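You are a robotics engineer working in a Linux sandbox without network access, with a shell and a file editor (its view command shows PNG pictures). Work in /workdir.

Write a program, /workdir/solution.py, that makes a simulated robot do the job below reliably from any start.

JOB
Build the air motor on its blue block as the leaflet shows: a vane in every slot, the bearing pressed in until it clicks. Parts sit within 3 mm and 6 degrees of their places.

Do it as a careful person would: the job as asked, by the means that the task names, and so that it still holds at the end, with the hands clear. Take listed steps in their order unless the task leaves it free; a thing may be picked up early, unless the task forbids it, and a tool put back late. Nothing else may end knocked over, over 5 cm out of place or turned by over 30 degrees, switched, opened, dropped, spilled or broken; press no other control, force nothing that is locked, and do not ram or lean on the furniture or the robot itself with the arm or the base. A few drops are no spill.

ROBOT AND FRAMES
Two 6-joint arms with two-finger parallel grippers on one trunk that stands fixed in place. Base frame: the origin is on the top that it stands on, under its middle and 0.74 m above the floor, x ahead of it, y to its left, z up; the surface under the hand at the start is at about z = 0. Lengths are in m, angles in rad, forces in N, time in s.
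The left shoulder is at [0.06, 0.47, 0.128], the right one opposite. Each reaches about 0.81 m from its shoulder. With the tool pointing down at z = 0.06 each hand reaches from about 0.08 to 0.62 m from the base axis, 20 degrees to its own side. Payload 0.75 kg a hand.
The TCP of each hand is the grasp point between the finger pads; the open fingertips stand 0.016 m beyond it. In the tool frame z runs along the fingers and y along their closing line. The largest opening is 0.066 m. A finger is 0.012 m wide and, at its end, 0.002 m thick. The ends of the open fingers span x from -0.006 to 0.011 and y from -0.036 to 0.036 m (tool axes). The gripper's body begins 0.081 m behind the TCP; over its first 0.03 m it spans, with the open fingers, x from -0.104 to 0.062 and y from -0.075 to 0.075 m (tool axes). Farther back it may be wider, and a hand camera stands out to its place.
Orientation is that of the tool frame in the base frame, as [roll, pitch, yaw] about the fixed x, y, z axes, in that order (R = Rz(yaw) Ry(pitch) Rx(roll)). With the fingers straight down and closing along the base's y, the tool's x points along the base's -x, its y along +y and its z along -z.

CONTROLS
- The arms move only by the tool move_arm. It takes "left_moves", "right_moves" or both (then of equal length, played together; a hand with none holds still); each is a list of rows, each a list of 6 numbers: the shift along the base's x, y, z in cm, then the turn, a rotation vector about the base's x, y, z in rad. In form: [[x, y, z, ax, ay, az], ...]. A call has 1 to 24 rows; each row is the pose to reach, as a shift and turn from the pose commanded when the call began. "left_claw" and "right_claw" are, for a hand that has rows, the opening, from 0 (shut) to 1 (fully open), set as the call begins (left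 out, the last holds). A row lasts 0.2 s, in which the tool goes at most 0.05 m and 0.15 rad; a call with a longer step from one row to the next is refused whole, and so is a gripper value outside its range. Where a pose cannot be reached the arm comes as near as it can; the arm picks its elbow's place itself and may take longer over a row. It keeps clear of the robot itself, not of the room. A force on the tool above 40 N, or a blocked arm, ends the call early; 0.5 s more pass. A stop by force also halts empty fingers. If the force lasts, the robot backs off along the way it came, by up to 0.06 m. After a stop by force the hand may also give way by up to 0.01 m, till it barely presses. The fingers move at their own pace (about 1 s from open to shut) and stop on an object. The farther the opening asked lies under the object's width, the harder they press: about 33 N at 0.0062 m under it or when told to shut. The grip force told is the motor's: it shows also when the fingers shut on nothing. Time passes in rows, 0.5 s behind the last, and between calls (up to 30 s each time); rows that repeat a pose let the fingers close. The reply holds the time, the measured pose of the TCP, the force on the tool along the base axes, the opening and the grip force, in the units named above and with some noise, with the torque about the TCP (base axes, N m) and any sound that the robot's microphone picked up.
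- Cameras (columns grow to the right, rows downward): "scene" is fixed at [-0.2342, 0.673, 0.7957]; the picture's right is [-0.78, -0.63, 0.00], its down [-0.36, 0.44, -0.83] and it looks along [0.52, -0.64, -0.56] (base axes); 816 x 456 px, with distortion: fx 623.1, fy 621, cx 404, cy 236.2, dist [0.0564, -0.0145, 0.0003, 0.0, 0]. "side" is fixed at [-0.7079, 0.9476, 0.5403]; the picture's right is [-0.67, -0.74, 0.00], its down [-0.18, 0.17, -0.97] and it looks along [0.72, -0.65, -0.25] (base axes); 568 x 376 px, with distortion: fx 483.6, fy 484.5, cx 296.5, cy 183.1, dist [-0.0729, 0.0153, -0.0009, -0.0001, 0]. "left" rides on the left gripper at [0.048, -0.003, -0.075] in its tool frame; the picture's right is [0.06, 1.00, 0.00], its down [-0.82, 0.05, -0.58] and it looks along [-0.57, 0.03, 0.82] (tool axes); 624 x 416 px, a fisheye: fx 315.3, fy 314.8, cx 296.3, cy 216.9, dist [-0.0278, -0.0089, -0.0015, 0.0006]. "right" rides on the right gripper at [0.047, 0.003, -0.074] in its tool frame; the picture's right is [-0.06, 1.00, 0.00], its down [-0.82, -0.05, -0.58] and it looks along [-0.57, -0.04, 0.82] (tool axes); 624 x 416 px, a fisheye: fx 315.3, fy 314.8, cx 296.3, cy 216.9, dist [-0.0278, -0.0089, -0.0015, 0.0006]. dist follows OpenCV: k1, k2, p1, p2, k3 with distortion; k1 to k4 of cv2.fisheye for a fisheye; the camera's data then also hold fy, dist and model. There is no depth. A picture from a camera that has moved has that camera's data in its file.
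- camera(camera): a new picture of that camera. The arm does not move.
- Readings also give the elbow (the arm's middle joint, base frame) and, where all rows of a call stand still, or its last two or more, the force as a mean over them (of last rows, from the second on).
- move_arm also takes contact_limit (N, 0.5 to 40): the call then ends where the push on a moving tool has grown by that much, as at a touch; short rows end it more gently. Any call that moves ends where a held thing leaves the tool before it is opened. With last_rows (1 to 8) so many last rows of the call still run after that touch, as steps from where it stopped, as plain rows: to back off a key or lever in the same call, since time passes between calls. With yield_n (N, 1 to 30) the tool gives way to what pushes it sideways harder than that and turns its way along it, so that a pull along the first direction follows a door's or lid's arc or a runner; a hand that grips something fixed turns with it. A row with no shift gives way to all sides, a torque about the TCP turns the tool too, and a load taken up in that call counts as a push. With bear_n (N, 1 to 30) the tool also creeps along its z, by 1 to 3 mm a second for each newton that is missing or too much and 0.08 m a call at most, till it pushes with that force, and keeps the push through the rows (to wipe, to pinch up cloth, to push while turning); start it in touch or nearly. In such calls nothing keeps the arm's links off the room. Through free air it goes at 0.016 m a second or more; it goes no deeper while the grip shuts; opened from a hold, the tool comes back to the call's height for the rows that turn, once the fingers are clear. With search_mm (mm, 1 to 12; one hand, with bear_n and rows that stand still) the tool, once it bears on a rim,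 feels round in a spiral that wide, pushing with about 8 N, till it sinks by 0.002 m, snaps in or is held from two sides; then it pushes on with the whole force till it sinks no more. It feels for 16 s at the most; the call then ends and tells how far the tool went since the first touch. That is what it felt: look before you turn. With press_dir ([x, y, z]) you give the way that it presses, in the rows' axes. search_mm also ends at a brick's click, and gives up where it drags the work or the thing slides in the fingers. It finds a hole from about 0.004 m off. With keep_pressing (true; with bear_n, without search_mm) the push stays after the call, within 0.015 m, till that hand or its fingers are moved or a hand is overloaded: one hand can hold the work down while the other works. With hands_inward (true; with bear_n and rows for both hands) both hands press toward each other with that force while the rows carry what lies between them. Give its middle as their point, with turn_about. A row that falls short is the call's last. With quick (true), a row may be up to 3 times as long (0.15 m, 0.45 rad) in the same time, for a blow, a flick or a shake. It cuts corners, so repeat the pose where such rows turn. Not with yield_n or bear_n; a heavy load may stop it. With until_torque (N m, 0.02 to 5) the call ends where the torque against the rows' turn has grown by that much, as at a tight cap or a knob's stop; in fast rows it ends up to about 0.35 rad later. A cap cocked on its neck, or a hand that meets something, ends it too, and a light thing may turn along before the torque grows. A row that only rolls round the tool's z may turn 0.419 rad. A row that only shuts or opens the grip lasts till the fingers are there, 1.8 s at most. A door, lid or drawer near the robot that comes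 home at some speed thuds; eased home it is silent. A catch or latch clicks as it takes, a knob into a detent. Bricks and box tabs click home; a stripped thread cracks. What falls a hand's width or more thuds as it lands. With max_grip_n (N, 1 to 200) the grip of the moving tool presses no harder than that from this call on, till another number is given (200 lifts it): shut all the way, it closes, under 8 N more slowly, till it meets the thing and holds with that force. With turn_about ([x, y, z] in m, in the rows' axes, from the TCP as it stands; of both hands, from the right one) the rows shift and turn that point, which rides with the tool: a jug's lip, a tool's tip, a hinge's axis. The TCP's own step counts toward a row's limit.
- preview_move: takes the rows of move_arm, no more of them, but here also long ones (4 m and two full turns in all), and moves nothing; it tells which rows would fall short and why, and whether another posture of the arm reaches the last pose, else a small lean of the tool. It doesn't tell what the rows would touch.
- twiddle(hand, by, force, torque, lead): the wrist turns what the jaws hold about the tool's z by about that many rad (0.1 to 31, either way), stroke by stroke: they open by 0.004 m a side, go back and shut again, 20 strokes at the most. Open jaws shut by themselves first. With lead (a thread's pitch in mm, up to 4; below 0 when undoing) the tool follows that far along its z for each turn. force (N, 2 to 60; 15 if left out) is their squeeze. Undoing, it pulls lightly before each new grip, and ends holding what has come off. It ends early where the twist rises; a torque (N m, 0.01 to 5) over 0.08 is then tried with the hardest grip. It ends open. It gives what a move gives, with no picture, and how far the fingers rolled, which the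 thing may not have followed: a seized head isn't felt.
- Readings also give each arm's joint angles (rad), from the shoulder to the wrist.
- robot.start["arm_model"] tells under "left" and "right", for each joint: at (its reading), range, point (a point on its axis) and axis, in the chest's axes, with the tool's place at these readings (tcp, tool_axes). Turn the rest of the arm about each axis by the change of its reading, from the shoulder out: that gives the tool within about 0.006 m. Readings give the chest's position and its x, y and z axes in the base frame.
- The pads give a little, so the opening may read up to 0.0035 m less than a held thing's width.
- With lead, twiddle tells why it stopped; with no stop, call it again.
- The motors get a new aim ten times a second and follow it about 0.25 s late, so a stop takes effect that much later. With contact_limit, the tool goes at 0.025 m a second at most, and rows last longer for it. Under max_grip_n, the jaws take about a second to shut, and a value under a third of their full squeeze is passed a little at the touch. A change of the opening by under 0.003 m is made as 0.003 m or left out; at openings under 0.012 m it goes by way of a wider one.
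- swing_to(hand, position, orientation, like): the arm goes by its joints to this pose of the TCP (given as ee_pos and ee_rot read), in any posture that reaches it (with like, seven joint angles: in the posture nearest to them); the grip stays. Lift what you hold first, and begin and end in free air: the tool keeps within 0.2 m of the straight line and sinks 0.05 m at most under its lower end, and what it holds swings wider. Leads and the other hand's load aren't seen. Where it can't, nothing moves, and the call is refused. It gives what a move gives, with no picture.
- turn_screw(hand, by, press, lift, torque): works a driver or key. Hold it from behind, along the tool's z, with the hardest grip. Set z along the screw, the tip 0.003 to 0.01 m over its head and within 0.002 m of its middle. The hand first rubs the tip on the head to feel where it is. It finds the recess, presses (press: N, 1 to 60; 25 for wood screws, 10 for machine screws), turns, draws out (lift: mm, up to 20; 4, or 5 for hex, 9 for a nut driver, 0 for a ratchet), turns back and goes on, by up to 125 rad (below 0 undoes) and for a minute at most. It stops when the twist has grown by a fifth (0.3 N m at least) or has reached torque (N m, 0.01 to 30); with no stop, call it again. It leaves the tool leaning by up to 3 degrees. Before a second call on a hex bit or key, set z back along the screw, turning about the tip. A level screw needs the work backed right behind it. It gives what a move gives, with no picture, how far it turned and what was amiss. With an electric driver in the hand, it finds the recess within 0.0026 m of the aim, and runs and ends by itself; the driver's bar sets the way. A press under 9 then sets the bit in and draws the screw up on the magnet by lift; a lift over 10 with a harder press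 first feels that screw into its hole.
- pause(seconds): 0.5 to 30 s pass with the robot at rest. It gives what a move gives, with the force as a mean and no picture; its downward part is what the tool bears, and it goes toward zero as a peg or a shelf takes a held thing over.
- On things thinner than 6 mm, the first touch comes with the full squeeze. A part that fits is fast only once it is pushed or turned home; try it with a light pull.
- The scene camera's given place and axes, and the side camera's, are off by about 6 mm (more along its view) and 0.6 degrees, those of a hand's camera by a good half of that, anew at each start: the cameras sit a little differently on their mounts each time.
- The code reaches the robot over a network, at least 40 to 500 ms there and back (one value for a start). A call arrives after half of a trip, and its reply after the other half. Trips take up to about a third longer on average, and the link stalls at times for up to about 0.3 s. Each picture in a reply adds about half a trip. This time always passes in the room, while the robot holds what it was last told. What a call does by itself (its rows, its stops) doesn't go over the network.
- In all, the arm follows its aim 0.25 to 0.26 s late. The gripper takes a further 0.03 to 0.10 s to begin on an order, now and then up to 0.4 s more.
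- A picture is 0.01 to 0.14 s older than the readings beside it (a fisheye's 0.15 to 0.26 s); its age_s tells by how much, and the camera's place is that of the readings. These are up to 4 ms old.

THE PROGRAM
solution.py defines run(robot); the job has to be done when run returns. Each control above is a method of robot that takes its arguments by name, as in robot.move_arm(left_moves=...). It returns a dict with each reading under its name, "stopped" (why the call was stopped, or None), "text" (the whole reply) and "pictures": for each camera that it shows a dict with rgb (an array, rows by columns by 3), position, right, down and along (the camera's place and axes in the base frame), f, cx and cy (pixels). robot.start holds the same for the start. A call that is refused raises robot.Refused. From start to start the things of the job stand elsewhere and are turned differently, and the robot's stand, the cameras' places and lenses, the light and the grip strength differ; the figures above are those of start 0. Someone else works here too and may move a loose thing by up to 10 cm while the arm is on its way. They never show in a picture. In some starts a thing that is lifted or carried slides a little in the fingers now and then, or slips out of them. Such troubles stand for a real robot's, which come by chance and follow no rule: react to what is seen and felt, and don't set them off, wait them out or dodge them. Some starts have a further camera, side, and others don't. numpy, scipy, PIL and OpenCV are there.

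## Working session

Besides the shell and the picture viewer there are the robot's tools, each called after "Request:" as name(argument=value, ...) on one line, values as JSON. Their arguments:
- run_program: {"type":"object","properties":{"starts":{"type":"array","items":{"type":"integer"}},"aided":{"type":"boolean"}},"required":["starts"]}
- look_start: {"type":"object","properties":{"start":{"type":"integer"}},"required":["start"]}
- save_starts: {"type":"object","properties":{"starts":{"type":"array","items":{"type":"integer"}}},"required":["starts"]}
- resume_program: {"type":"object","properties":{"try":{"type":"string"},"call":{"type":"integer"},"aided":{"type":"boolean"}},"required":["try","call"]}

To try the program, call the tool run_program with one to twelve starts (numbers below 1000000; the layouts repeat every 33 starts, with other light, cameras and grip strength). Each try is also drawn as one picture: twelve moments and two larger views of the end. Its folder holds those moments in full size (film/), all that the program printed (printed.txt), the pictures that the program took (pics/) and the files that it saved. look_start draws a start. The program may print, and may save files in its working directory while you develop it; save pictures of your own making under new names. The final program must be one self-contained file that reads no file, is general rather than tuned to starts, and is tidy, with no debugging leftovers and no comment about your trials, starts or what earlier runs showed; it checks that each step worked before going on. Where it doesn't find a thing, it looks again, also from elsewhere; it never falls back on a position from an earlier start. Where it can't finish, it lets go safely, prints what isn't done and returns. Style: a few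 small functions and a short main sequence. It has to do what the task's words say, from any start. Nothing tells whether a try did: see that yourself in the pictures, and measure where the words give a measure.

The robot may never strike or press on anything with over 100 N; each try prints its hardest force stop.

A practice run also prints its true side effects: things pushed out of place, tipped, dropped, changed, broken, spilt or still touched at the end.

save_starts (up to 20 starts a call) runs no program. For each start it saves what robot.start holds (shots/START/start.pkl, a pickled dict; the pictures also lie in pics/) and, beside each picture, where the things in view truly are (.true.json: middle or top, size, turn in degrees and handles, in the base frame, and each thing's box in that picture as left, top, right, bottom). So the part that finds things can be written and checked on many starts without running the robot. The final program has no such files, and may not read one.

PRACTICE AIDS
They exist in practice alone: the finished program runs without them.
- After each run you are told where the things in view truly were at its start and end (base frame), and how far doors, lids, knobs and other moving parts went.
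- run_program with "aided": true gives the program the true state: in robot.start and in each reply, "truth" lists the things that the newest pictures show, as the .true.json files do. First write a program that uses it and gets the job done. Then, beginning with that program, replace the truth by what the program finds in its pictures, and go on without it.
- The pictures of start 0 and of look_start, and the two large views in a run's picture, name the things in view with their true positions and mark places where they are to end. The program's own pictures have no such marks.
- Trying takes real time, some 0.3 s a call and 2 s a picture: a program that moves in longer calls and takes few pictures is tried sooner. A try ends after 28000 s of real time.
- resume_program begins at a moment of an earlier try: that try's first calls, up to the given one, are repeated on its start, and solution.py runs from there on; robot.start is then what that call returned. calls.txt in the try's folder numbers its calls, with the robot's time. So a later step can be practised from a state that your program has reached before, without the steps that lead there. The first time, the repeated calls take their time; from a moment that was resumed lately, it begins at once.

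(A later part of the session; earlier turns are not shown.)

```bash
cd /workdir && cat src/f_steps.py
```

```text
# ---------------------------------------------------------------- planning

def strain(arm, T, obstacles, openings=(0, OPEN)):
    """How awkward it is to work at a hand pose and above it; infinite without reach or room."""
    postures = np.array([arm.readings_for(up(height) @ T) for height in (0, 0.035, 0.07)])
    play = np.minimum(postures - LOWEST, HIGHEST - postures)
    if not np.all(play > 0.04):
        return np.inf
    room = min(arm.clearance(q, obstacles, openings) for q in postures[::2])
    headroom = arm.clearance(arm.above(postures[1], CRUISING), obstacles)
    stretch, twist, lean = np.maximum(1.3 - postures[:, 2], 0), postures[0, [3, 5]], np.pi - tilt_of(T)
    cost = np.mean(0.6 / play) + 2 * stretch @ stretch + 0.05 * twist @ twist + 1.25 * lean ** 2
    cost += sum(np.abs(q - postures[0]).max() < 0.12 for q in arm.mishaps)
    return np.inf if room < 0.001 else cost + 0.002 / room + 0.002 / max(headroom, 0.001)


def seat_strain(arm, part, seat, grip, obstacles):
    """The strain of setting a part on a seat.

    A seat or pin hole off the motor's axis is best looked at from outside. The cylinder's hole belongs nearly between
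    the fingers, where a push on it cannot swing the cylinder.
    """
    outward, T = (seat @ (PIN_HOME if part.mark else np.eye(4)) - arm.bench.block.pose)[:2, 3], seat @ grip
    best = 0.008 if part is arm.bench.cylinder else np.linalg.norm(outward)
    askew = abs(outward @ T[:2, 0] - best) * (np.linalg.norm(outward) < 0.03)
    return strain(arm, T, obstacles, (part.width, part.width + 0.012)) + 50 * askew


def stood_up(T, angle):
    """The pose of a rotor that lay at T and is raised by an angle, with its short end just over the table."""
    T = T @ up(0.034) @ pose(turn=(0, -angle, 0)) @ up(-0.034)
    return up(0.001 - apply(T, [(0.02, 0, 0.0123), (0.005, 0, 0)])[:, 2].min()) @ T


def ways(bench, part, start, seats):
    """The ways (cost, arm, grip, seat's number) to move a part from the start to one of the seats."""
    obstacles, slender = bench.obstacles(part), 0 < part.width < 0.005
    starts, leans, sides = [start], np.arange(0.15 if slender else -0.3, 0.91, 0.15), part.sides
    if part.lying:
        leans, sides = np.arange(-1.1, 1.11, 0.1), sides[::12]
        if part is bench.rotor and tilt_of(seats[0]) < 1:
            starts += [stood_up(start, angle) for angle in (np.pi / 4, np.pi / 2)]
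    for arm, lean, side in product(bench.arms, leans, sides):
        grip = up(part.hold + 0.003 * abs(lean)) @ side @ pointing_down(0, lean) @ inverse(TIPS)
        cost = max(strain(arm, T @ grip, obstacles, (part.width, part.opening)) for T in starts)
        for k, seat in enumerate(seats if cost < np.inf else []):
            yield cost + seat_strain(arm, part, seat, grip, obstacles), arm, grip, k


def least_cost(bench, part, start, seats):
    return min(map(first, ways(bench, part, start, seats)), default=np.inf)


def handiest(part, seats):
    """The number of the seat on which a held part is set most easily, or else which it gets nearest to."""
    cost = partial(seat_strain, part.parent, part, grip=inverse(part.at), obstacles=part.parent.bench.obstacles())
    return np.argmin([sum(min(cost(up(short) @ seat), 100) for short in (0, 0.005, 0.012)) for seat in seats])


def plan(bench, part, seats):
    """The arm and the grip with which a part is moved most easily."""
    for cost, arm, grip, _ in sorted(ways(bench, part, part.pose, seats), key=first):
        if cost < np.inf and arm.admits(part.pose @ grip):
            print('plan', part.name, arm.side, round(cost, 2), 'lean', round(np.pi - tilt_of(grip), 2), arm.readings_for(part.pose @ grip), arm.readings_for(seats[_] @ grip))  #D
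            return arm, grip
    raise OutOfReach(f'the {part.name} is out of reach')


def free_spot(part, arm, like):
    """A pose on the table with room for a part, in easy reach of an arm and turned towards it like the given pose."""
    spots = np.array(list(product(np.arange(0.1, 0.5, 0.01), np.arange(-0.4, 0.41, 0.01))))
    costs = 5 * np.maximum(0.075 - KDTree(arm.bench.obstacles(part)[:, :2]).query(spots)[0], 0)
    for shoulder in (arm.shoulder, arm.bench.nearest(part.pose[:3, 3]).shoulder):
        costs += (np.linalg.norm(spots - shoulder[:2], axis=1) - 0.36) ** 2
    best = spots[np.argmin(costs)]
    return flat(*best, yaw_of(like) + bearing_of(best - arm.shoulder[:2]) - bearing_of(like[:3, 3] - arm.shoulder))


# ---------------------------------------------------------------- keeping things in sight

SLIDES = ((0, 0), (0.006, 0), (0.012, 0), (0, 0.15), (0, -0.15), (0, 0.33), (0, -0.33))


def miss(now, wanted):
    """Sideways and upward distance, tilt and turn between two poses of a thing."""
    d = inverse(wanted) @ now
    return np.array([*d[:3, 3], tilt_of(d), yaw_of(d)])


def alike(seat, other):
    return np.all(np.abs(miss(seat, other)) < [0.0006, 0.0005, 0.0012, 0.02, 0.02])


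def slid(part, turns=(0,)):
    """The poses that a held part may have slid, swung or turned to."""
    return [part.shifted([0, 0, 0, 0, swing, 0]) @ flat(0, 0, turn, -slide) for slide, swing in SLIDES for turn in turns]


def look_around(arm, picture, things):
    """Measures things that may stand a little off their place."""
    base, former, fits = things[0], things[0].at, []
    for thing in things:
        thing.doubt(3 if thing is base else 0 if thing.found or thing.held else 1)
    for x, y in product(range(-15, 16, 5), repeat=2):
        base.at = flat(x * MM, y * MM, 0) @ former
        arm.fit(picture, things, WIDE[2:])
        fits.append((sum(thing.fitting for thing in things) - np.hypot(x, y), base.at))
    base.at = max(fits, key=first)[1]
    return arm.look(picture, things, WIDE[2:])


def track(arm, things):
    """Measures things that are about where they were; allows for more if they do not fit."""
    picture = arm.picture()
    for part in arm.bench.carried:
        if not arm.holds(part):
            raise Trouble(f'the {part.name} has slipped from the fingers')
    standing = [thing for thing in things if not thing.held]
    for thing in standing:
        thing.doubt(0.2)
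    if not (arm.look(picture, things, NEAR) or look_around(arm, picture, things)):
        print('lost sight', [(t.name, t.seen, t.fitting) for t in things])  #D
        raise Trouble('the ' + ' and the '.join(thing.name for thing in standing if not thing.found) + ' cannot be seen')
    return picture


def measure_held(arm, things, turns=(0,), former=()):
    """Measures how the last of the things sits in the fingers; it may have slid, or sit in one of its former seats."""
    part, picture = things[-1], track(arm, things)
    if part.mark:
        turn_anew(picture, part)
        arm.look(picture, things, NEAR)
    best_guess(arm, picture, things, [*former, *slid(part, turns)], part.clarity + 0.08, WIDE[1:])
    if not part.found:
        raise Trouble(f'the {part.name} cannot be seen in the fingers')


def check_held(arm, picture, things):
    """Makes sure that the last of the things still sits in the fingers as it was measured."""
    part, seat, before = things[-1], things[-1].at, snapshot(arm, *things)
    best_guess(arm, picture, things, slid(part), part.clarity + 0.35, WIDE[1:])
    steady = part.found and alike(part.at, seat)
    recall(before)
    if not steady:
        raise Slid(f'the {part.name} has slid in the fingers')


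def side_views(arm, T, thing):
    """Hand poses at the height and turn of T from which the camera sees a thing's top past the fingers, the easier first."""
    top, eye = apply(thing.pose, [0, 0, thing.height]), arm.eye_at(T, arm.errors)[:3, 3]
    rays = [T[:3, :3] @ [-0.21, side, 1] for side in (0.4, -0.4)]
    for nearer in np.outer([0, 0.04, 0.08], (arm.shoulder - top) * [1, 1, 0]):
        views = [pose(nearer + top - eye - ray * (top - eye)[2] / ray[2]) @ T for ray in rays]
        strains = [strain(arm, view, arm.bench.obstacles()) for view in views]
        if min(strains) < np.inf:
            return [views[k] for k in np.argsort(strains) if strains[k] < np.inf]
    return [T]


# ---------------------------------------------------------------- handling

PIN_HOME = pose((0, 0.0247, 0.0153))
NUDGES = np.array([(0, 0), (0, 0), (0.7, 0), (-0.7, 0), (0, 0.6), (0, -0.6), (1.4, 0), (-1.4, 0)])


def settle(arm, things, wanted, point, tolerance):
    """Looks and comes down anew till the hand is at wanted(); the tolerance holds for a frame that rides with it."""
    for k in range(8):
        picture = track(arm, things)
        if things[-1].held:
            check_held(arm, picture, things)
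        off = miss(arm.pose @ point(), wanted() @ point())
        print(' settle', things[-1].name, np.round(off * 1e3, 1), [(t.seen, t.fitting) for t in things])  #D
        if np.all(np.abs(off) < np.array(tolerance) * MM * (1 + 0.05 * k ** 2 + 0.1 * k)):
            return
        arm.learn(np.clip(1 / (k + 0.15), 0.3, 1))
        arm.approach(wanted())
    raise Trouble('the hand does not settle')


def reach_for(arm, part, grip):
    """Brings the open fingers down round a part."""
    things = [thing for thing in (part.parent, None if part.lying else part) if thing]
    things = arm.bench.stack if part in arm.bench.stack else things
    clear = part.points[:, 2].max() - (part.pose @ grip @ TIPS)[2, 3] + 0.01
    arm.grip(part.opening)
    arm.travel(up(clear + 0.012) @ part.pose @ grip)
    settle(arm, things, lambda: up(clear) @ part.pose @ grip, lambda: inverse(grip) @ up(part.hold), (1, 1, 3, 20, 20))
    for height in (0.006, 0):
        arm.learn(GENTLY)
        arm.straight(up(height) @ part.pose @ grip)
    track(arm, things)
    print(' round', miss(arm.pose @ inverse(grip) @ up(part.hold), part.pose @ up(part.hold)) * 1e3, [(t.seen, t.fitting) for t in things])  #D


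def grasp(arm, part, grip):
    reach_for(arm, part, grip)
    arm.grip(0)
    print(' width', arm.opening, arm.reply[arm.side + '_grip_force'])  #D
    if not arm.holds(part):
        raise Trouble(f'the fingers missed the {part.name}')


def take_hold(bench, part, goal):
    """Grips a thing so that it can be moved to the goal without lifting it; returns the arm and the grip."""
    arm, grip = plan(bench, part, [goal])
    grasp(arm, part, grip)
    return arm, inverse(part.pose) @ arm.pose


def stand_up(arm, part):
    """Raises a lying rotor by its shaft while the table bears its other end."""
    start = part.pose
    for angles in np.linspace(0, np.pi / 2, 20).reshape(4, 5):
        arm.learn(GENTLY)
        arm.follow([arm.readings_for(stood_up(start, angle) @ inverse(part.at)) for angle in angles])
        print(' stand', miss(part.pose, stood_up(start, angles[-1])) * 1e3, arm.reply[arm.side + '_ft_force'], arm.opening, held_truth(part))  #D


def draw_vane(arm, vane):
    """Sets a gripped vane upright in its slot and draws it out; if the holder comes along, it is lowered back."""
    holder, slot = arm.bench.holder, VANE_PLACES[arm.bench.vanes.index(vane)]
    upright = holder.pose @ slot @ inverse(vane.at)
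    arm.learn(GENTLY)
    arm.straight(up(0.002) @ upright)
    arm.rise(0.038)
    holder.doubt(1)
    arm.fit(arm.picture(), [holder], NEAR)
    print(' holder stays', round(holder.share, 2))  #D
    if holder.share < 0.3 and arm.holds(vane):
        arm.straight(upright)
        vane.put(holder, slot, STANDING)
        raise Trouble('a vane sticks in the holder')


def pick(arm, part, grip):
    """Lifts a part out; the closing fingers draw it to their middle."""
    grasp(arm, part, grip)
    lying, off = part.lying, inverse(TIPS) @ inverse(arm.pose) @ part.pose @ grip @ TIPS
    rolls = part.name != 'vane' and not lying
    seat = TIPS @ pose(off[:3, 3] * [1, 0, 1], turn_of(off) * [0, 1, rolls]) @ inverse(grip @ TIPS)
    part.put(arm, seat, SLIDING * [0.5, 0.5, 0.2, 0.5, 0.3, 0.5])
    if lying and part is arm.bench.rotor:
        stand_up(arm, part)
    if part.name == 'vane':
        draw_vane(arm, part)
    else:
        arm.rise(0.075 if part in arm.bench.stack else 0.04)
    arm.bench.stack = [thing for thing in arm.bench.stack if thing is not part]
    if not (lying and part.mark):
        measure_held(arm, [part], SLOTS / 6 if lying else (0,))
    print(' held', part.seen, part.fitting, miss(part.at, seat) * 1e3, held_truth(part))  #D


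def peek(arm, part, place):
    """From beside the motor, measures how the part sits in the fingers, till two views agree on it.

    For the cylinder, it also measures from both sides how the pin leans.
    """
    bench, seats = arm.bench, [part.at]
    if part is bench.cylinder:
        bench.pin.put(bench.block, bench.pin.at, STANDING)
    views = side_views(arm, place @ inverse(part.at), bench.stack[-1])
    for view in views + [up(0.012) @ view for view in views]:
        arm.travel(view)
        part.doubt(0.2)
        measure_held(arm, bench.stack + [part], former=seats[:-1])
        print(' peek', part.name, part.seen, part.fitting, miss(part.at, seats[-1]) * 1e3, held_truth(part), (bench.pin.seen, bench.pin.fitting, apply(bench.pin.at, [0, 0, .068]) * 1e3) if part.mark else '')  #D
        if len(seats) == len(views) if part is bench.cylinder else any(alike(part.at, seat) for seat in seats):
            break
        seats.append(part.at)
    part.put(arm, part.at, np.zeros(6))


def lower(arm, things, place, stops, enough):
    """Lowers the last of the things from stop to stop, taking aim at each; fails if it is held up or swings too early."""
    part, free = things[-1], arm.push
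    for height in [*stops, stops[-1], stops[-1]]:
        arm.learn(GENTLY)
        arm.straight(place(height) @ inverse(part.at), 0.002)
        track(arm, things)
        short = miss(part.pose, place(height))[2]
        print(' lower', part.name, round(height * 1e3, 1), np.round(miss(part.pose, place(height)) * 1e3, 1), np.round(arm.push - free, 1), [(t.seen, t.fitting) for t in things], held_truth(part))  #D
        held_up = arm.push - free > 6 and short > 0.001 or part.drums and not part.found and height > 0.002
        if held_up or height == stops[-1] and height + short < enough:
            break
    return height + short < enough


def lead_in(bench, part, level):
    """How a part whose bottom is at a level is held off its way.

    The rotor enters on the bore's wide side; the cylinder leans like the pin till its hole has caught it.
    """
    if part is bench.rotor:
        return pose((0, -0.002 * np.clip((level - 0.042) / 0.016, 0, 1), 0))
    top, foot = apply(bench.pin.at, [0, 0, bench.pin.height]), apply(PIN_HOME, [0, 0, 0.012])
    share = np.clip((level - top[2] + 0.016) / 0.009, 0, 1) * (part is bench.cylinder)
    return pose(foot, share * np.cross([0, 0, 1], top - foot) / (top - foot)[2]) @ pose(-foot)


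def insert(arm, part, parent, homes, stops, tolerance):
    """Takes aim at the first stop and lowers the part through the others; draws back and aims anew where it sticks.

    A part that seems to slide while the hand takes aim is measured anew, twice at most. Returns the home that it went to.
< truncated lines 306-394 >
...[0][:2, 3] for spots in options])  #D
    if min(costs, default=np.inf) < worth:
        carry_to(bench, part, options[np.argmin(costs)])


def swing_round(bench, part, seats):
    """Turns a lying part on the table if it cannot be stood up as it lies."""
    def turned(angle):
        return part.parent.pose @ spin(angle) @ part.at

    def cost(angle):
        there = turned(angle)
        return 0.3 * abs(angle) + least_cost(bench, part, there, seats) + 0.2 * least_cost(bench, part, part.pose, [there])

    if least_cost(bench, part, part.pose, seats) == np.inf:
        turn = min((0.7, -0.7, 1.4, -1.4, 2.1, -2.1), key=cost)
        print(' swing', turn)  #D
        arm, grip = take_hold(bench, part, turned(turn))
        arm.follow([arm.readings_for(up(0.001) @ turned(angle) @ grip) for angle in np.linspace(0, turn, 20)])
        part.parent.put(None, part.parent.pose @ spin(turn), LYING)
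        let_go(arm, part)
        locate(bench, part.parent)


def set_upright(bench, part):
    """Stands a part that has fallen over on a free spot."""
    spots = [free_spot(part, arm, bench.block.pose @ spin(yaw)) for arm in bench.arms for yaw in ALL_ROUND[::2]]
    swing_round(bench, part, spots)
    carry_to(bench, part, spots)


def draw_out(bench, thing):
    """Slides a thing that stands too close to the robot a little towards the block, past its neighbours."""
    others = KDTree(bench.obstacles(thing)[:, :2])
    shifts = [pose(apply(spin(way), [0.03, 0, 0])) for way in ALL_ROUND]
    goal = min(shifts, key=lambda shift: np.linalg.norm((shift @ thing.pose - bench.block.pose)[:2, 3])
               - 20 * min(others.query(apply(shift, thing.points)[:, :2])[0].min(), 0.012)) @ thing.pose
    arm, grip = take_hold(bench, thing, goal)
    bench.movable.remove(thing)
    arm.straight(up(0.002) @ goal @ grip)
    let_go(arm, thing.put(None, goal, LYING))
    locate(bench, thing)


def fetch(bench, part, seats):
    if part.lying and (part.mark or least_cost(bench, part, part.pose, seats) == np.inf):
        set_upright(bench, part)
    if part.parent is None:
        relay(bench, part, seats)
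    try:
        arm, grip = plan(bench, part, seats)
    except OutOfReach:
        if part.base not in bench.movable:
            raise
        draw_out(bench, part.base)
        arm, grip = plan(bench, part, seats)
    pick(arm, part, grip)


def install(bench, part, parent, homes, stops, tolerance):
    """Moves a part to the handiest of its homes on the parent; returns the arm and the grip that still hold it."""
    locate(bench, bench.block if part.held else part.base)
    if part.held:
        measure_held(part.parent, [part])
    else:
        fetch(bench, part, [up(max(stops[-1], 0) * MM) @ parent.pose @ home for home in homes])
    home = insert(part.parent, part, parent, homes, stops, tolerance)
    arm, grip = part.parent, inverse(part.at)
    part.put(parent, home, LYING * [0.6, 0.6, 5, 1, 1, 1])
    return arm, grip


def confirm(arm, part, proud=0.0):
    """Lets go of a part and checks from two sides that it has stayed where it was set; it may stand a little proud."""
    let_go(arm, part)
    spread = min(proud or 0.002, 0.003)
    home, part.at = part.at, part.at @ up(spread / 2)
    part.cov[2, 2] += spread ** 2
    if part not in arm.bench.stack:
        arm.bench.stack.append(part)
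    track(arm, arm.bench.stack)
    arm.travel(side_views(arm, arm.pose, part)[0])
    track(arm, arm.bench.stack)
    print(' placed', part.name, miss(part.at, home) * 1e3, [(t.seen, t.fitting) for t in arm.bench.stack], in_motor())  #D
    if np.any(np.abs(miss(part.at, home)) > [0.0025, 0.0025, 0.002 + proud, 0.09, 0.09 if part.mark else TURN]):
        raise Trouble(f'the {part.name} does not sit in its place')
    if not proud:
        part.at = up(home[2, 3] - part.at[2, 3]) @ part.at


# ---------------------------------------------------------------- the rotor's slots

STEPS_ROUND = np.array([0, 1, -1, 2, -2, 3, -3])


def find_slots(arm):
    """Measures how the rotor is turned by the six dark slots in its face."""
    rotor, picture, ring = arm.bench.rotor, track(arm, arm.bench.stack), arc((0, 0, 56), 15, ANY, 120)[:, :3]
    light = picture.sample(picture.rgb, picture.pixels(apply(inverse(picture.eye) @ rotor.pose, [ring])))[0] @ STEEL
    print(' slots', np.degrees(np.angle(-light @ np.exp(6j * bearing_of(ring.T))) / 6).round(1), (abs(light @ np.exp(6j * bearing_of(ring.T))) / light.sum()).round(2))  #D
    rotor.at = rotor.at @ spin(np.angle(-light @ np.exp(6j * bearing_of(ring.T))) / 6)
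    rotor.doubt(0.5)
    arm.look(picture, arm.bench.stack)


def turn_rotor(bench, angle):
    """Turns the rotor by its shaft through about the angle, to where the pin stands between two slots."""
    rotor = bench.rotor
    angle -= wrap(yaw_of(rotor.at) + angle, SIXTH)
    arm, grip = take_hold(bench, rotor, rotor.pose @ spin(angle))
    arm.learn(GENTLY)
    arm.follow([arm.readings_for(rotor.pose @ spin(turn) @ grip) for turn in np.linspace(0, angle, 9)])
    print(' turned', round(angle, 2), miss(arm.pose @ inverse(grip), rotor.pose @ spin(angle)) * 1e3, arm.reply[arm.side + '_ft_force'])  #D
    rotor.put(bench.block, rotor.at @ spin(angle), LYING * [0.6, 0.6, 5, 1, 1, 4])
    let_go(arm, rotor)
    find_slots(arm)
    print(' rotor yaw', round(np.degrees(wrap(yaw_of(rotor.at), SIXTH)), 1), in_motor())  #D


def turn_by_slots(bench, steps):
    for _ in range(abs(steps)):
        turn_rotor(bench, np.sign(steps) * SIXTH)


def vane_ends(arm):
    """View by view, how far from the rotor's axis the brown of a vane reaches in each slot; zero if there is none."""
    rotor, radii = arm.bench.rotor, np.arange(0.014, 0.026, 0.0004)
    for yaw in (None, 0.9, -0.9):
        if yaw is None or look_at(arm, apply(rotor.pose, [0, 0, 0.056]), 0.09, yaw):
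            picture = track(arm, arm.bench.stack)
            frame = inverse(picture.eye) @ rotor.pose
            lines = [apply(frame @ flat(0, 0, slot, 0.0545), np.outer(radii, [1, 0, 0])) for slot in SLOTS]
            brown = picture.sample(picture.rgb, picture.pixels(np.array(lines))) @ [1, -1.2, 0]
            print(' ends', np.max(radii * (brown > max(9, 0.5 * brown.max())), 1) * 1e3 - 5.5, brown.max().round(), in_motor()[-1])  #D
            yield np.max(radii * (brown > max(9, 0.5 * brown.max())), 1)


def bring_slot_round(bench, vane, homes):
    """Turns the rotor till a free home is in reach, best the way round that leaves the first vanes near the pin."""
    seats = [up(0.029) @ bench.rotor.pose @ home for home in VANE_HOMES]
    costs = np.full(len(seats), np.inf)
    for cost, _, _, k in ways(bench, vane, vane.pose, seats):
        costs[k] = min(costs[k], cost)
    print(' slot costs', costs, homes)  #D
    way = 1 if apply(inverse(bench.block.pose), bench.nearest(bench.holder.pose[:3, 3]).shoulder)[0] < 0 else -1
    turn_by_slots(bench, min(way * STEPS_ROUND, key=lambda steps: np.roll(costs, -2 * steps)[homes].min() > costs.min() + 4))


def farthest_end(ends, bearings, steps):
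    """How far the vanes will reach after some sixths of a turn: they creep outwards, but not past the bore's wall."""
    for k in range(1, abs(steps) + 1):
        ends = np.minimum(ends + 0.0009, 0.0235 - 0.003 * np.sin(bearings + np.sign(steps) * k * SIXTH))
    return ends.max()


# ---------------------------------------------------------------- the steps of the leaflet

VANE_HOMES = [spin(slot) @ flat(0.0137, 0, half, 0.011) for slot in SLOTS for half in (0, np.pi)]


def set_pin(bench):
    """Starts the pin in its tight hole, as far as the grip on it allows; one that stands askew is taken anew."""
    pin, block = bench.pin, bench.block
    if pin.parent is block:
        arm, grip = take_hold(bench, pin, pin.pose)
    else:
        homes = [PIN_HOME @ spin(yaw) for yaw in ALL_ROUND[::2]]
        arm, grip = install(bench, pin, block, homes, (20, 12.4), (0.5, 0.5, 2.8, 20, 100))
    home = PIN_HOME @ spin(yaw_of(pin.at))
    height = push_home(arm, [block], lambda: block.pose @ home @ grip, 10)
    if height > 0.013:
        pin.put(arm, inverse(grip), SLIDING)
        raise Trouble('the pin does not enter its hole')
    pin.put(block, up(max(height, 0)) @ home, STANDING)
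    confirm(arm, pin, max(0.008 - height, 0.0005))


def set_cylinder(bench):
    top = (bench.pin.at[2, 3] + bench.pin.height - 0.031) / MM
    stops = (*(top + np.array([6.5, -2, -7, -11, -16, -24])), 22, 9, 2, -3)
    arm, _ = install(bench, bench.cylinder, bench.block, [up(0.031)], stops, (0.4, 0.4, 2, 15, 10))
    bench.pin.put(bench.block, up(bench.pin.at[2, 3] - PIN_HOME[2, 3]) @ PIN_HOME, STANDING / 4)
    confirm(arm, bench.cylinder)


def press_pin(bench):
    """Pushes the pin to the bottom of its hole with the shut fingertips, now that the cylinder guides it."""
    pin = bench.pin
    pin.width, pin.hold, pin.opening = 0, pin.height + 0.004, 0
    locate(bench, bench.block)
    arm, grip = plan(bench, pin, [pin.pose])
    grip = pose([*(0.0015 * grip[:2, 0]), pin.height] - apply(grip @ TIPS, [0.0035, 0, 0.004])) @ grip
    for tolerance in (0.0012, 0.0018, 0.0025):
        reach_for(arm, pin, up(0.004) @ grip)
        height = push_home(arm, [bench.block, bench.cylinder], lambda: bench.block.pose @ PIN_HOME @ grip, 30)
        arm.rise(0.045)
        print(' pressed pin', height, in_motor())  #D
        if abs(height + 0.0004) < tolerance:
            pin.put(bench.block, PIN_HOME, STANDING / 4).play = LYING / 4
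            return arm.grip(OPEN)
    raise Trouble('the pin does not go home')


def set_rotor(bench):
    rotor = bench.rotor
    homes = [flat(0, 0, yaw, 0.0203) for yaw in (ALL_ROUND if rotor.lying or rotor.held else SLOTS)]
    arm, _ = install(bench, rotor, bench.block, homes, (60, 49, 40, 28, 19, 13, 8, 2, -3), (1, 1, 6, 20, 20))
    confirm(arm, rotor)


def square_rotor(bench):
    """Turns the rotor so that the pin stands between two slots."""
    locate(bench, bench.block)
    find_slots(bench.active)
    if abs(wrap(yaw_of(bench.rotor.at), SIXTH)) > 0.06:
        turn_rotor(bench, 0)


def set_vane(bench):
    vane = next(vane for vane in bench.vanes if vane.parent is not bench.rotor)
    taken = [other.at for other in bench.vanes if other.parent is bench.rotor]
    free = [k for k, home in enumerate(VANE_HOMES) if all(np.linalg.norm((at - home)[:2, 3]) > 0.008 for at in taken)]
    if not vane.known:
        raise Trouble('a vane has missed its slot')
    if not vane.held:
        bring_slot_round(bench, vane, free)
    arm, grip = install(bench, vane, bench.rotor, [VANE_HOMES[k] for k in free], (49, 41, 34, 29), (0.7, 0.45, 3, 20, 20))
    vane.at = pose(-0.045 * vane.at[:3, 3] * [1, 1, 0]) @ vane.at
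    sink(arm, vane, grip, 0.029)
    let_go(arm, vane)
    if not any(ends[round(bearing_of(vane.at[:3, 3]) / SIXTH)] for ends in vane_ends(arm)):
        vane.put(None, None, LYING)
        raise Trouble('a vane has missed its slot')


def check_vanes(bench):
    """Looks for a vane in every slot; one that has crept far out is turned to where the wall pushes it back."""
    locate(bench, bench.block)
    views = np.array(list(vane_ends(bench.active)))
    if not views.any(0).all():
        raise Trouble('a slot is empty')
    reach = partial(farthest_end, np.where(views > 0, views, 1).min(0), yaw_of(bench.rotor.at) + SLOTS)
    turn_by_slots(bench, min(STEPS_ROUND, key=lambda steps: max(reach(steps) + 0.0003 * abs(steps), 0.0221)))
    square_rotor(bench)


def set_plate(bench):
    to_pin = apply(bench.pin.at, [0, 0, bench.pin.height]) + apply(bench.cylinder.at, PIN_HOME[:3, 3])
    home = flat(0, 0, np.clip(bearing_of(to_pin) - np.pi / 2, -0.03, 0.03), 0.0753)
    arm, _ = install(bench, bench.plate, bench.block, [home], (32, 28.5, 23, 16, 11, 7, 3, -3), (0.7, 0.7, 2.5, 15, 10))
    confirm(arm, bench.plate)


def set_bearing(bench):
    homes = [flat(0, 0, yaw, 0.085) for yaw in ALL_ROUND[::2]]
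    arm, _ = install(bench, bench.bearing, bench.block, homes, (22, 13, 7, 3), (0.6, 0.6, 3, 20, 100))
    confirm(arm, bench.bearing, 0.004)


def press_bearing(bench):
    """Presses the bearing down with the fingertips astride the shaft, harder each time, till it snaps in."""
    rotor = bench.rotor
    rotor.hold, rotor.opening = 0.081, 0.019
    locate(bench, bench.block)
    arm, grip = plan(bench, rotor, [rotor.pose])
    reach_for(arm, rotor, grip)
    for force in (6, 12, 18, 24, 30):
        arm.send([arm.command] * 10, bear_n=force, press_dir=[0, 0, -1])
        print(' press', force, miss(arm.pose @ inverse(grip), rotor.pose) * 1e3, arm.reply[arm.side + '_ft_force'], arm.reply.get('heard'))  #D
        if re.search('snap|click', str(arm.reply.get('heard'))):
            return let_go(arm, rotor)
    raise Trouble('the bearing does not click')


# ---------------------------------------------------------------- the job

STEPS = (overview, get_bearings, find_parts, set_pin, set_cylinder, press_pin, set_rotor, square_rotor, *[set_vane] * 6,
         check_vanes, set_plate, set_bearing, press_bearing)
MISHAPS = (Trouble, ValueError, LookupError, cv2.error)


def back_off(bench):
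    """After a mishap, lifts the hands clear; what has slipped out is to be sought below the hand."""
    for part in bench.carried:
        if not part.parent.holds(part):
            part.put(None, flat(*part.pose[:2, 3], 0), LYING)
    for arm in bench.arms:
        if not bench.carried:
            arm.grip(arm.opening + 0.012)
        if arm.pose[2, 3] < 0.15:
            arm.mishaps.append(arm.joints)
            with suppress(Trouble):
                arm.rise(0.07)
        if not bench.carried:
            arm.grip(OPEN)


def put_away(parts):
    for part in parts:
        with suppress(Trouble):
            set_down(part.parent, part, free_spot(part, part.parent, part.pose))


def attempt(bench, step):
    """Tries a step four times; for the third try, a loose part that is still in a hand is put down and taken anew."""
    for tries_left in (3, 2, 1, 0):
        try:
            put_away([part for part in bench.carried if part in bench.loose and tries_left == 1])
            return step(bench)
        except MISHAPS as trouble:  #D
            print('TROUBLE', step.__name__, trouble); film(bench)  #D
            back_off(bench)  #D
            if not tries_left or DEV.get('fragile'): raise  #D
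        except MISHAPS:
            back_off(bench)
            if not tries_left:
                raise


def run(robot):
    bench = Bench(robot)
    for done, step in enumerate(STEPS):
        try:
            attempt(bench, step)
        except MISHAPS as trouble:
            print(f'Stopped, as {trouble}. Not done:', ', '.join(step.__name__.replace('_', ' ') for step in STEPS[done:]))
            break
    put_away(bench.carried)
    for arm in bench.arms:
        with suppress(Trouble):
            arm.park()
```

```bash
cd /workdir && sed -n 300,398p src/f_steps.py
```

```text
def insert(arm, part, parent, homes, stops, tolerance):
    """Takes aim at the first stop and lowers the part through the others; draws back and aims anew where it sticks.

    A part that seems to slide while the hand takes aim is measured anew, twice at most. Returns the home that it went to.
    """
    bench, stops, misses = arm.bench, np.array(stops) * MM, 0
    seats = [up(max(stops[-1], 0)) @ parent.pose @ home for home in homes]
    stack_top = max(thing.pose[2, 3] + thing.height for thing in bench.stack)
    things = [thing for thing in bench.stack if not (part.mark and thing is bench.pin)] + [part]

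    def place(height):
        nudge = pose([*(NUDGES[misses % len(NUDGES)] @ arm.pose[:2, :2].T * MM), 0])
        return nudge @ parent.pose @ lead_in(bench, part, home[2, 3] + height) @ up(height) @ home

    home = homes[handiest(part, seats)]
    for tries in range(len(NUDGES)):
        peek(arm, part, place(max(stops[0] + 0.02, stack_top + 0.02 - (parent.pose @ home)[2, 3])))
        home = homes[handiest(part, seats)]
        arm.travel(place(stops[0] + 0.01) @ inverse(part.at))
        with suppress(Slid):
            watched = things if tries < misses + 2 else things[:-1]
            settle(arm, watched, lambda: place(stops[0]) @ inverse(part.at), lambda: part.at, tolerance)
            if lower(arm, things, place, stops[1:], max(stops[-1], 0) + tolerance[2] * MM):
                return home
            misses += 1
        print(' AGAIN')  #D
        arm.rise(stops[0] + 0.015 - miss(part.pose, place(0))[2])
    raise Trouble(f'the {part.name} does not go in')


def push_home(arm, things, goal, most):
    """Pushes the hand straight down till it stalls at goal(), with up to most newtons.

    Tells the height that it got to, or infinity if it was pushed aside.
    """
    lag, load, height = arm.lag, 0, (arm.pose - goal())[2, 3]
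    for _ in range(32):
        arm.learn(0.6)
        arm.straight(up(height - 0.0012) @ goal(), 0.002, load=load)
        track(arm, things)
        before, height = height, (arm.pose - goal())[2, 3]
        print(' push', load, (apply(arm.pose, TIPS[:3, 3]) - apply(goal(), TIPS[:3, 3])) * 1e3, turn_of(arm.pose @ inverse(goal())) * 1e3, arm.reply[arm.side + '_ft_force'], np.round((arm.lag - lag) * 1e3), [m for m in in_motor() if 'pin' in m])  #D
        load += 2.5 * (before - height < 0.0007)
        aside = np.linalg.norm((arm.pose - goal())[:2, 3]) > 0.003
        if aside or load > most or height < -0.003 or height < 0.001 and before - height < 0.0004 and load > 7:
            break
    arm.lag = lag
    for _ in range(2):
        arm.straight(up(height) @ goal())
        track(arm, things)
        arm.learn(0.6)
        print(' eased', (apply(arm.pose, TIPS[:3, 3]) - apply(goal(), TIPS[:3, 3])) * 1e3, turn_of(arm.pose @ inverse(goal())) * 1e3, arm.reply[arm.side + '_ft_force'], [m for m in in_motor() if 'pin' in m])  #D
    return np.inf if aside else height


def sink(arm, part, grip, height):
    """Takes a part on down from a height as far as the fingers have room, so that it falls the least."""
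    way = [arm.readings_for(up(level) @ part.pose @ grip) for level in np.arange(height, 0, -0.0012)]
    room = partial(arm.clearance, obstacles=arm.bench.obstacles(part), openings=(part.width, part.width + 0.012))
    arm.learn(GENTLY)
    arm.follow(list(takewhile(lambda q: room(q) > 0.0015, way)))
    print(' sunk', miss(arm.pose @ inverse(grip), part.pose) * 1e3, round(yaw_of(part.at) - bearing_of(part.at[:3, 3]), 1), round(np.degrees(wrap(bearing_of((part.parent.at @ part.at)[:3, 3]) - np.pi / 2))), round(bearing_of(part.at[:3, 3]) / SIXTH), arm.reply[arm.side + '_ft_force'])  #D


def let_go(arm, part):
    arm.grip(part.width + 0.012)
    arm.rise(0.045)
    arm.grip(OPEN)


def set_down(arm, part, spot):
    arm.travel(up(0.02) @ spot @ inverse(part.at))
    for height in (0.01, 0.003, -0.002, -0.002):
        arm.learn(GENTLY)
        arm.straight(up(height) @ spot @ inverse(part.at), 0.002)
        print(' down', miss(part.pose, spot) * 1e3, arm.push, held_truth(part))  #D
    let_go(arm, part.put(None, spot, LYING))


def carry_to(bench, part, spots):
    """Moves a part to the handiest of some spots on the table."""
    arm, grip = plan(bench, part, spots)
    pick(arm, part, grip)
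    set_down(arm, part, spots[handiest(part, spots)])
    locate(bench, part)


def relay(bench, part, seats):
    """Moves a part to a free spot first, if it can be set on a seat much more easily from there."""
    worth = least_cost(bench, part, part.pose, seats) - (0.7 if part.mark else 1.7)
    options = [[free_spot(part, arm, seat) for seat in seats] for arm in bench.arms if worth > 1]
    costs = [0.2 * least_cost(bench, part, part.pose, spots) + least_cost(bench, part, spots[0], seats) for spots in options]
    print(' relay', part.name, np.array(costs), round(worth, 2), [spots[0][:2, 3] for spots in options])  #D
    if min(costs, default=np.inf) < worth:
        carry_to(bench, part, options[np.argmin(costs)])
```

```bash
cd /workdir && cat src/d_arm.py
```

```text
# ---------------------------------------------------------------- the arms

WIDE, NEAR, FINE = (30, 20, 12, 8, 4, 2.5, 2.5), (10, 6, 4, 2.5, 2.5), (5, 3, 2.5)
OPEN = 0.066
FRICTION, LAG = np.array([[3, 15, 10, 3, 5, 5], [0, -2, 14, 0, 0, 0]]) * 1e-3
STIFFNESS = np.array([45, 230, 230, 20, 45, 10])
GENTLY = np.array([0.3, 0.7, 0.7, 0.3, 0.7, 0.3])
CRUISING, LEVELS = 0.2, np.arange(0.05, 0.36, 0.03)
BODY = np.array([[(-24, -80, -120), (28, 80, -76)], [(-115, -22, -170), (0, 22, -76)], [(-40, -40, -240), (40, 40, -76)],
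                 [(30, -30, -150), (67, 30, -62)]]) * MM


def gap_to_hand(points, shut, opened, load):
    """The least distance of points in the tool frame from a load's boxes and from the gripper between two openings."""
    points = np.column_stack([points[:, 0], np.abs(points[:, 1]), points[:, 2]])
    rise = np.clip(0.016 - points[:, 2:], 0, 0.08)
    finger = ([-0.0014, shut / 2, -0.076] + rise * [-0.36, 0, 0],
              [0.0086, opened / 2 + 0.002, 0.016] + rise * [0.19, 0.45, 0])
    return min(np.linalg.norm(points - np.clip(points, *box), axis=1).min(initial=0.05) for box in (finger, *BODY, *load))


def rows_between(a, b):
    """How many rows it takes from one posture to another at an easy pace."""
    poses = [tool_at(np.zeros(3), q) for q in np.linspace(a, b, 5)]
    steps = [inverse(T) @ U for T, U in zip(poses, poses[1:])]
    most = max(max(np.linalg.norm(step[:3, 3]) / 0.036, np.linalg.norm(turn_of(step)) / 0.13) for step in steps)
    return max(4 * most, abs(a[2] - b[2]) / 0.18)


def drawn_in(q):
    return np.array([q[0], -0.35, 1.95, 0, 1.55, q[5]])


def path_through(*corners):
    """Postures a row apart."""
    return [q for a, b in zip(corners, corners[1:]) for q in np.linspace(a, b, 3 + int(rows_between(a, b)))]


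class Arm:
    """One arm with its camera. It learns how the true hand differs from the readings and from the commands."""

    def __init__(self, robot, side, bench):
        self.robot, self.side, self.bench, self.reply = robot, side, bench, robot.start
        self.shoulder = np.add(robot.start['chest position'], robot.start['arm_model'][side]['point'][1])
        self.command = self.reading
        self.mount = inverse(self.reading) @ Picture(robot.start['pictures'][side]).eye
        self.errors, self.slack = np.zeros(14), np.zeros(6)
        self.aim, self.lag, self.way = self.joints, LAG, np.zeros(6)
        self.parked, self.mishaps = False, []

    @property
    def reading(self):
        T = pose(self.reply[self.side + '_ee_pos'])
        T[:3, :3] = Rotation.from_euler('xyz', self.reply[self.side + '_ee_rot']).as_matrix()
        return T

    @property
    def joints(self):
        return joints_for(self.shoulder, self.reading)

    @property
    def opening(self):
        return self.reply[self.side + '_gripper_width']

    @property
    def push(self):
        return self.reply[self.side + '_ft_force'][2]

    @property
    def pose(self):
        return self.hand_at(self.joints + self.slack, self.errors)

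    def hand_at(self, q, errors):
        """True hand pose for joint readings; errors are six joint offsets, two sags and the camera's seat."""
        sag = [0, errors[6] * np.sin(q[1] + 0.2), errors[7] * np.sin(q[1] + q[2]), 0, 0, 0]
        return tool_at(self.shoulder, q + errors[:6] + sag)

    def readings_for(self, T):
        q = joints_for(self.shoulder, T)
        return q - self.errors[:6] - [0, self.errors[6] * np.sin(q[1] + 0.2), self.errors[7] * np.sin(q[1] + q[2]), 0, 0, 0]

    def eye_at(self, hand, errors):
        return hand @ self.mount @ pose(errors[8:11], errors[11:14])

    # seeing

    def picture(self, fingers_hidden=True):
        picture = Picture(self.robot.camera(camera=self.side)['pictures'][self.side])
        picture.eye = self.eye_at(self.pose, self.errors)
        for sign in (1, -1) if fingers_hidden else ():
            corners = finger_edges(self.opening, sign) + np.outer([2, 2, 1, 0, 0, 0], [0, sign, 0])
            rim = np.vstack([line(a, b, ANY, 8) for a, b in zip(corners, corners[1:])])[:, :3]
            picture.cover(apply(inverse(picture.eye) @ self.pose, rim))
        return picture

    def frames(self, things, errors, slack, shifts):
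        """The things in the camera's frame, for a guess at all that is unknown."""
        world = {self: self.hand_at(self.joints + slack, errors)}
        for thing, shift in zip(things, np.reshape(shifts, (-1, 6))):
            base = np.eye(4) if thing.parent is None else world[thing.parent] if thing.parent in world else thing.parent.pose
            world[thing] = base @ thing.shifted(shift)
        camera = inverse(self.eye_at(world[self], errors))
        return [camera @ world[thing] for thing in things]

    def fit(self, picture, things, reaches):
        cov = block_diag(np.eye(6) * 0.002 ** 2, *[thing.cov for thing in things])
        x, cov, counts = adjust(
            picture, things, lambda x: self.frames(things, self.errors, self.slack + x[:6], x[6:]), cov, reaches)
        for thing, count in zip(things, counts):
            thing.seen, thing.fitting, thing.clarity = count
            thing.found = thing.fitting >= max(0.45 * thing.seen - 4, 4 * thing.held) and np.sum(counts, 0)[1] >= 20
        return x, cov

    def look(self, picture, things, reaches=FINE):
        """Measures the things (parents first) and the hand's own slack in one picture, if the lowest and topmost fit."""
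        x, cov = self.fit(picture, things, reaches)
        standing = [thing for thing in things if not thing.held]
        if standing and not (standing[0].found and standing[-1].found):
            return False
        self.slack = self.slack + x[:6]
        picture.eye = self.eye_at(self.pose, self.errors)
        for k, thing in enumerate(things):
            own = slice(6 + 6 * k, 12 + 6 * k)
            thing.at, thing.cov = thing.shifted(x[own]), cov[own, own]
        return True

    # moving

    def rows(self, poses):
        """Poses as rows; a turn that passes half a round counts on."""
        rows = np.array([[*(100 * (T[:3, 3] - self.command[:3, 3])), *turn_of(T @ inverse(self.command))] for T in poses])
        for before, turn in zip(rows[:, 3:], rows[1:, 3:]):
            if np.linalg.norm(turn - before) > np.pi:
                turn *= 1 - TURN / np.linalg.norm(turn)
        return {self.side + '_moves': rows.tolist()}

    def admits(self, T):
        """Whether a pose is so far from the arm's own base that the robot goes there, with a little to spare."""
        inward = (self.shoulder - T[:3, 3]) * [1, 1, 0]
        if np.linalg.norm(inward) > 0.26:
            return True
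        down = [self.over(pose(0.03 * inward) @ T, height) for height in (0.1, -0.003)]
        way = [*np.linspace(drawn_in(self.aim), drawn_in(down[0]), 6), *np.linspace(drawn_in(down[0]), down[0], 4), down[1]]
        return 'fall short' not in self.robot.preview_move(**self.rows([tool_at(self.shoulder, q) for q in way]))['text']

    def send(self, poses, **options):
        """Plays poses as rows; tells whether they ran to their end."""
        try:
            self.reply = self.robot.move_arm(**self.rows(poses), **options)
        except self.robot.Refused as refusal:
            raise Trouble(f'a move was refused: {refusal}')
        self.command = poses[-1]
        stopped = self.reply['stopped'] or np.abs(joints_for(self.shoulder, self.command) - self.joints)[:3].max() > 0.2
        if stopped and not self.reply['stopped']: print('STOPPED short', joints_for(self.shoulder, self.command), self.joints)  #D
        if stopped or 'bear_n' in options:
            self.take_up()
        return not stopped

    def take_up(self):
        """Reckons the command anew from the readings."""
        self.aim = self.joints + self.slack
        self.command = tool_at(self.shoulder, self.aim + self.way * FRICTION - self.lag)

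    def give(self, q):
        """How far each joint gives for a newton from below."""
        heights = np.array([tool_at(self.shoulder, q + turn)[2, 3] for turn in 1e-4 * np.eye(6)])
        return (heights - tool_at(self.shoulder, q)[2, 3]) / 1e-4 / STIFFNESS

    def follow(self, waypoints, load=0, **options):
        """Goes through joint readings; each joint is commanded ahead by as much as friction and a load hold it back.

        A stretched arm goes slowly, as its friction then reads as a large force.
        """
        if np.isnan(waypoints).any():
            raise Trouble('a place is out of reach')
        poses, q, rest = [], joints_for(self.shoulder, self.command), self.aim
        for self.aim in waypoints:
            turning = np.abs(self.aim - rest) > 0.002
            self.way, rest = np.where(turning, np.sign(self.aim - rest), self.way), np.where(turning, self.aim, rest)
            goal = np.clip(self.aim + self.way * FRICTION - self.lag - load * self.give(self.aim), LOWEST, HIGHEST)
            n = 1 + int(rows_between(q, goal) / np.clip((min(q[2], goal[2]) - 0.55) / 0.6, 0.25, 1))
            poses += [tool_at(self.shoulder, q + (goal - q) * k / n) for k in range(1, n + 1)]
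            q = goal
        return all(self.send(poses[k:k + 24], **options) for k in range(0, len(poses), 24))

    def learn(self, gain=1.0):
        """Takes what the joints have fallen short of their aim as the lag to expect."""
        short = np.clip(self.lag + gain * (self.joints + self.slack - self.aim), -0.07, 0.07) - self.lag
        self.aim, self.lag = self.aim + short, self.lag + short

    def grip(self, opening):
        self.send([self.command] * 2, **{self.side + '_claw': float(np.clip(opening / OPEN, 0, 1))})

    def holds(self, part):
        return max(part.width - 0.003, 0.0009) < self.opening < part.width + 0.002

    def rise(self, height):
        way = [self.over(self.pose, step) for step in np.linspace(0, height, 2 + int(height / 0.007))[1:]]
        for stretch in np.array_split(way, 1 + (height > 0.05)):
            self.learn(GENTLY)
            self.follow(stretch)

    def over(self, T, height):
        """Joint readings for a pose raised straight up, and from the shoulder once the arm is too stretched for that."""
        for straight in np.linspace(height, 0, 12):
            q = self.readings_for(up(straight) @ T)
            if q[2] > 0.72:
                break
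        return q if straight == height else self.above(q, T[2, 3] + height)

    def above(self, q, height):
        """A posture raised till the TCP is at least that high: straight up if it is folded, else from the shoulder."""
        T, folded = self.hand_at(q, self.errors), np.clip(2 * (q[2] - 1.9), 0, 1)
        if folded and height > T[2, 3]:
            q = q + wrap(self.readings_for(up(folded * (height - T[2, 3])) @ T) - self.readings_for(T))
        for _ in range(3):
            tcp = self.hand_at(q, self.errors)[:3, 3]
            q = q - [0, max(height - tcp[2], 0) / max(np.linalg.norm(tcp - self.shoulder), 0.2), 0, 0, 0, 0]
        return q

    def way_down(self, T, height):
        """Joint readings that end at T with every joint last turning its usual way, so that friction repeats."""
        way = [self.over(T, height * share) for share in (1, 1, 1, 0.85, 0.65, 0.45, 0.28, 0.13, 0)]
        return np.array(way) - np.outer([0, 1, 0.4, 0, 0, 0, 0, 0, 0], [0.009, 0, 0, 0.01, 0, 0.012])

    def clearance(self, q, obstacles, openings=(0, OPEN), load=()):
        """The least distance of the hand and forearm from the obstacles, the table and the arm's own base."""
        hand = self.hand_at(q, self.errors)
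        points = np.vstack([apply(inverse(hand), obstacles), apply(inverse(tool_at(self.shoulder, q)), TRUNK)])
        points = points[np.all(np.abs(points + [0.02, 0, 0.07]) < [0.14, 0.13, 0.2], 1)]
        elbow = apply(pose(self.shoulder, (0, 0, q[0])) @ pose(turn=(0, q[1], 0)), UPPER_ARM)
        forearm = apply(hand, [0, 0, -HAND]) - elbow
        along = np.clip((obstacles - elbow) @ forearm / FOREARM ** 2, 0, 1)
        lowest = hand[2, 3] + np.min(BODY * hand[2, :3], axis=1).sum(1).min()
        beside = np.linalg.norm(elbow + along[:, None] * forearm - obstacles, axis=1).min() - 0.04
        x, y, z = (apply(hand, [(0, 0.075, -0.09), (0, -0.075, -0.09)]) - self.shoulder).T
        own_base = np.maximum(np.hypot(x, y) - 0.13, z - 0.025).min()
        return min(gap_to_hand(points, *openings, load), lowest, beside, own_base)

    def lifted(self, path, room):
        """A path at cruising height, but higher or lower where that gives more room; with its cost in front."""
        grid = [[self.above(q, height) for height in LEVELS] for q in path]
        costs = np.maximum(4 - 100 * np.array([list(map(room, column)) for column in grid]), 0) ** 3
        costs[[0, -1]] = np.cumsum(costs[[0, -1]], 1)
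        ways = [(0, [])] * len(LEVELS)
        for column, extra in zip(grid, costs + np.maximum(LEVELS - CRUISING, 60 * (CRUISING - LEVELS))):
            best = [min(ways[max(k - 1, 0):k + 2], key=first) for k in range(len(ways))]
            ways = [(cost + more, way + [q]) for (cost, way), more, q in zip(best, extra, column)]
        return min(ways, key=first)

    def route(self, goal):
        """A way to a posture that keeps clear, swung round at full reach or with the hand drawn in."""
        load = [apply(inverse(self.pose), part.points) for part in self.bench.carried if part.parent is self]
        boxes = [(points.min(0), points.max(0)) for points in load]
        room = partial(self.clearance, obstacles=self.bench.obstacles(), load=boxes)
        direct = [self.above(q, CRUISING) for q in path_through(self.above(self.aim, CRUISING), self.above(goal, CRUISING))]
        if min(map(room, direct)) > 0.035:
            return direct
        paths = path_through(self.aim, goal), path_through(self.aim, drawn_in(self.aim), drawn_in(goal), goal)
        return min([self.lifted(path, room) for path in paths], key=first)[1]

    def travel(self, T):
        """Goes over everything and comes down to T; the other arm makes way."""
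        for other in self.bench.arms:
            if other is not self:
                other.park()
        self.bench.active, way = self, self.way_down(T, 0.025)
        if np.isnan(way).any():
            raise Trouble('a place is out of reach')
        near = np.linalg.norm(self.pose[:2, 3] - T[:2, 3]) < 0.02 and np.abs(way[0] - self.aim)[3:].max() < 0.3
        self.slack, self.lag, self.parked = np.zeros(6), LAG, False
        if not self.follow([*([] if near else self.route(way[0])), *way]):
            raise Trouble('the arm met something on its way')
        self.take_up()

    def park(self):
        if not self.parked:
            goal = np.array([0.45 * np.sign(self.shoulder[1]), -0.5, 1.7, 0, 1.9, 0])
            self.parked = self.follow([*self.route(goal), goal])

    def approach(self, T):
        self.follow(self.way_down(T, 0.018))

    def straight(self, T, step=0.004, **options):
        """Moves in a straight line from where the hand is aimed to T."""
        start = self.hand_at(self.aim, self.errors)
        shift, turn = T[:3, 3] - start[:3, 3], turn_of(inverse(start) @ T)
        n = 1 + int(max(np.linalg.norm(shift) / step, np.linalg.norm(turn) / (8 * step)))
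        return self.follow([self.readings_for(pose(shift * s) @ start @ pose(turn=turn * s))
                            for s in np.arange(1, n + 1) / n], **options)
```

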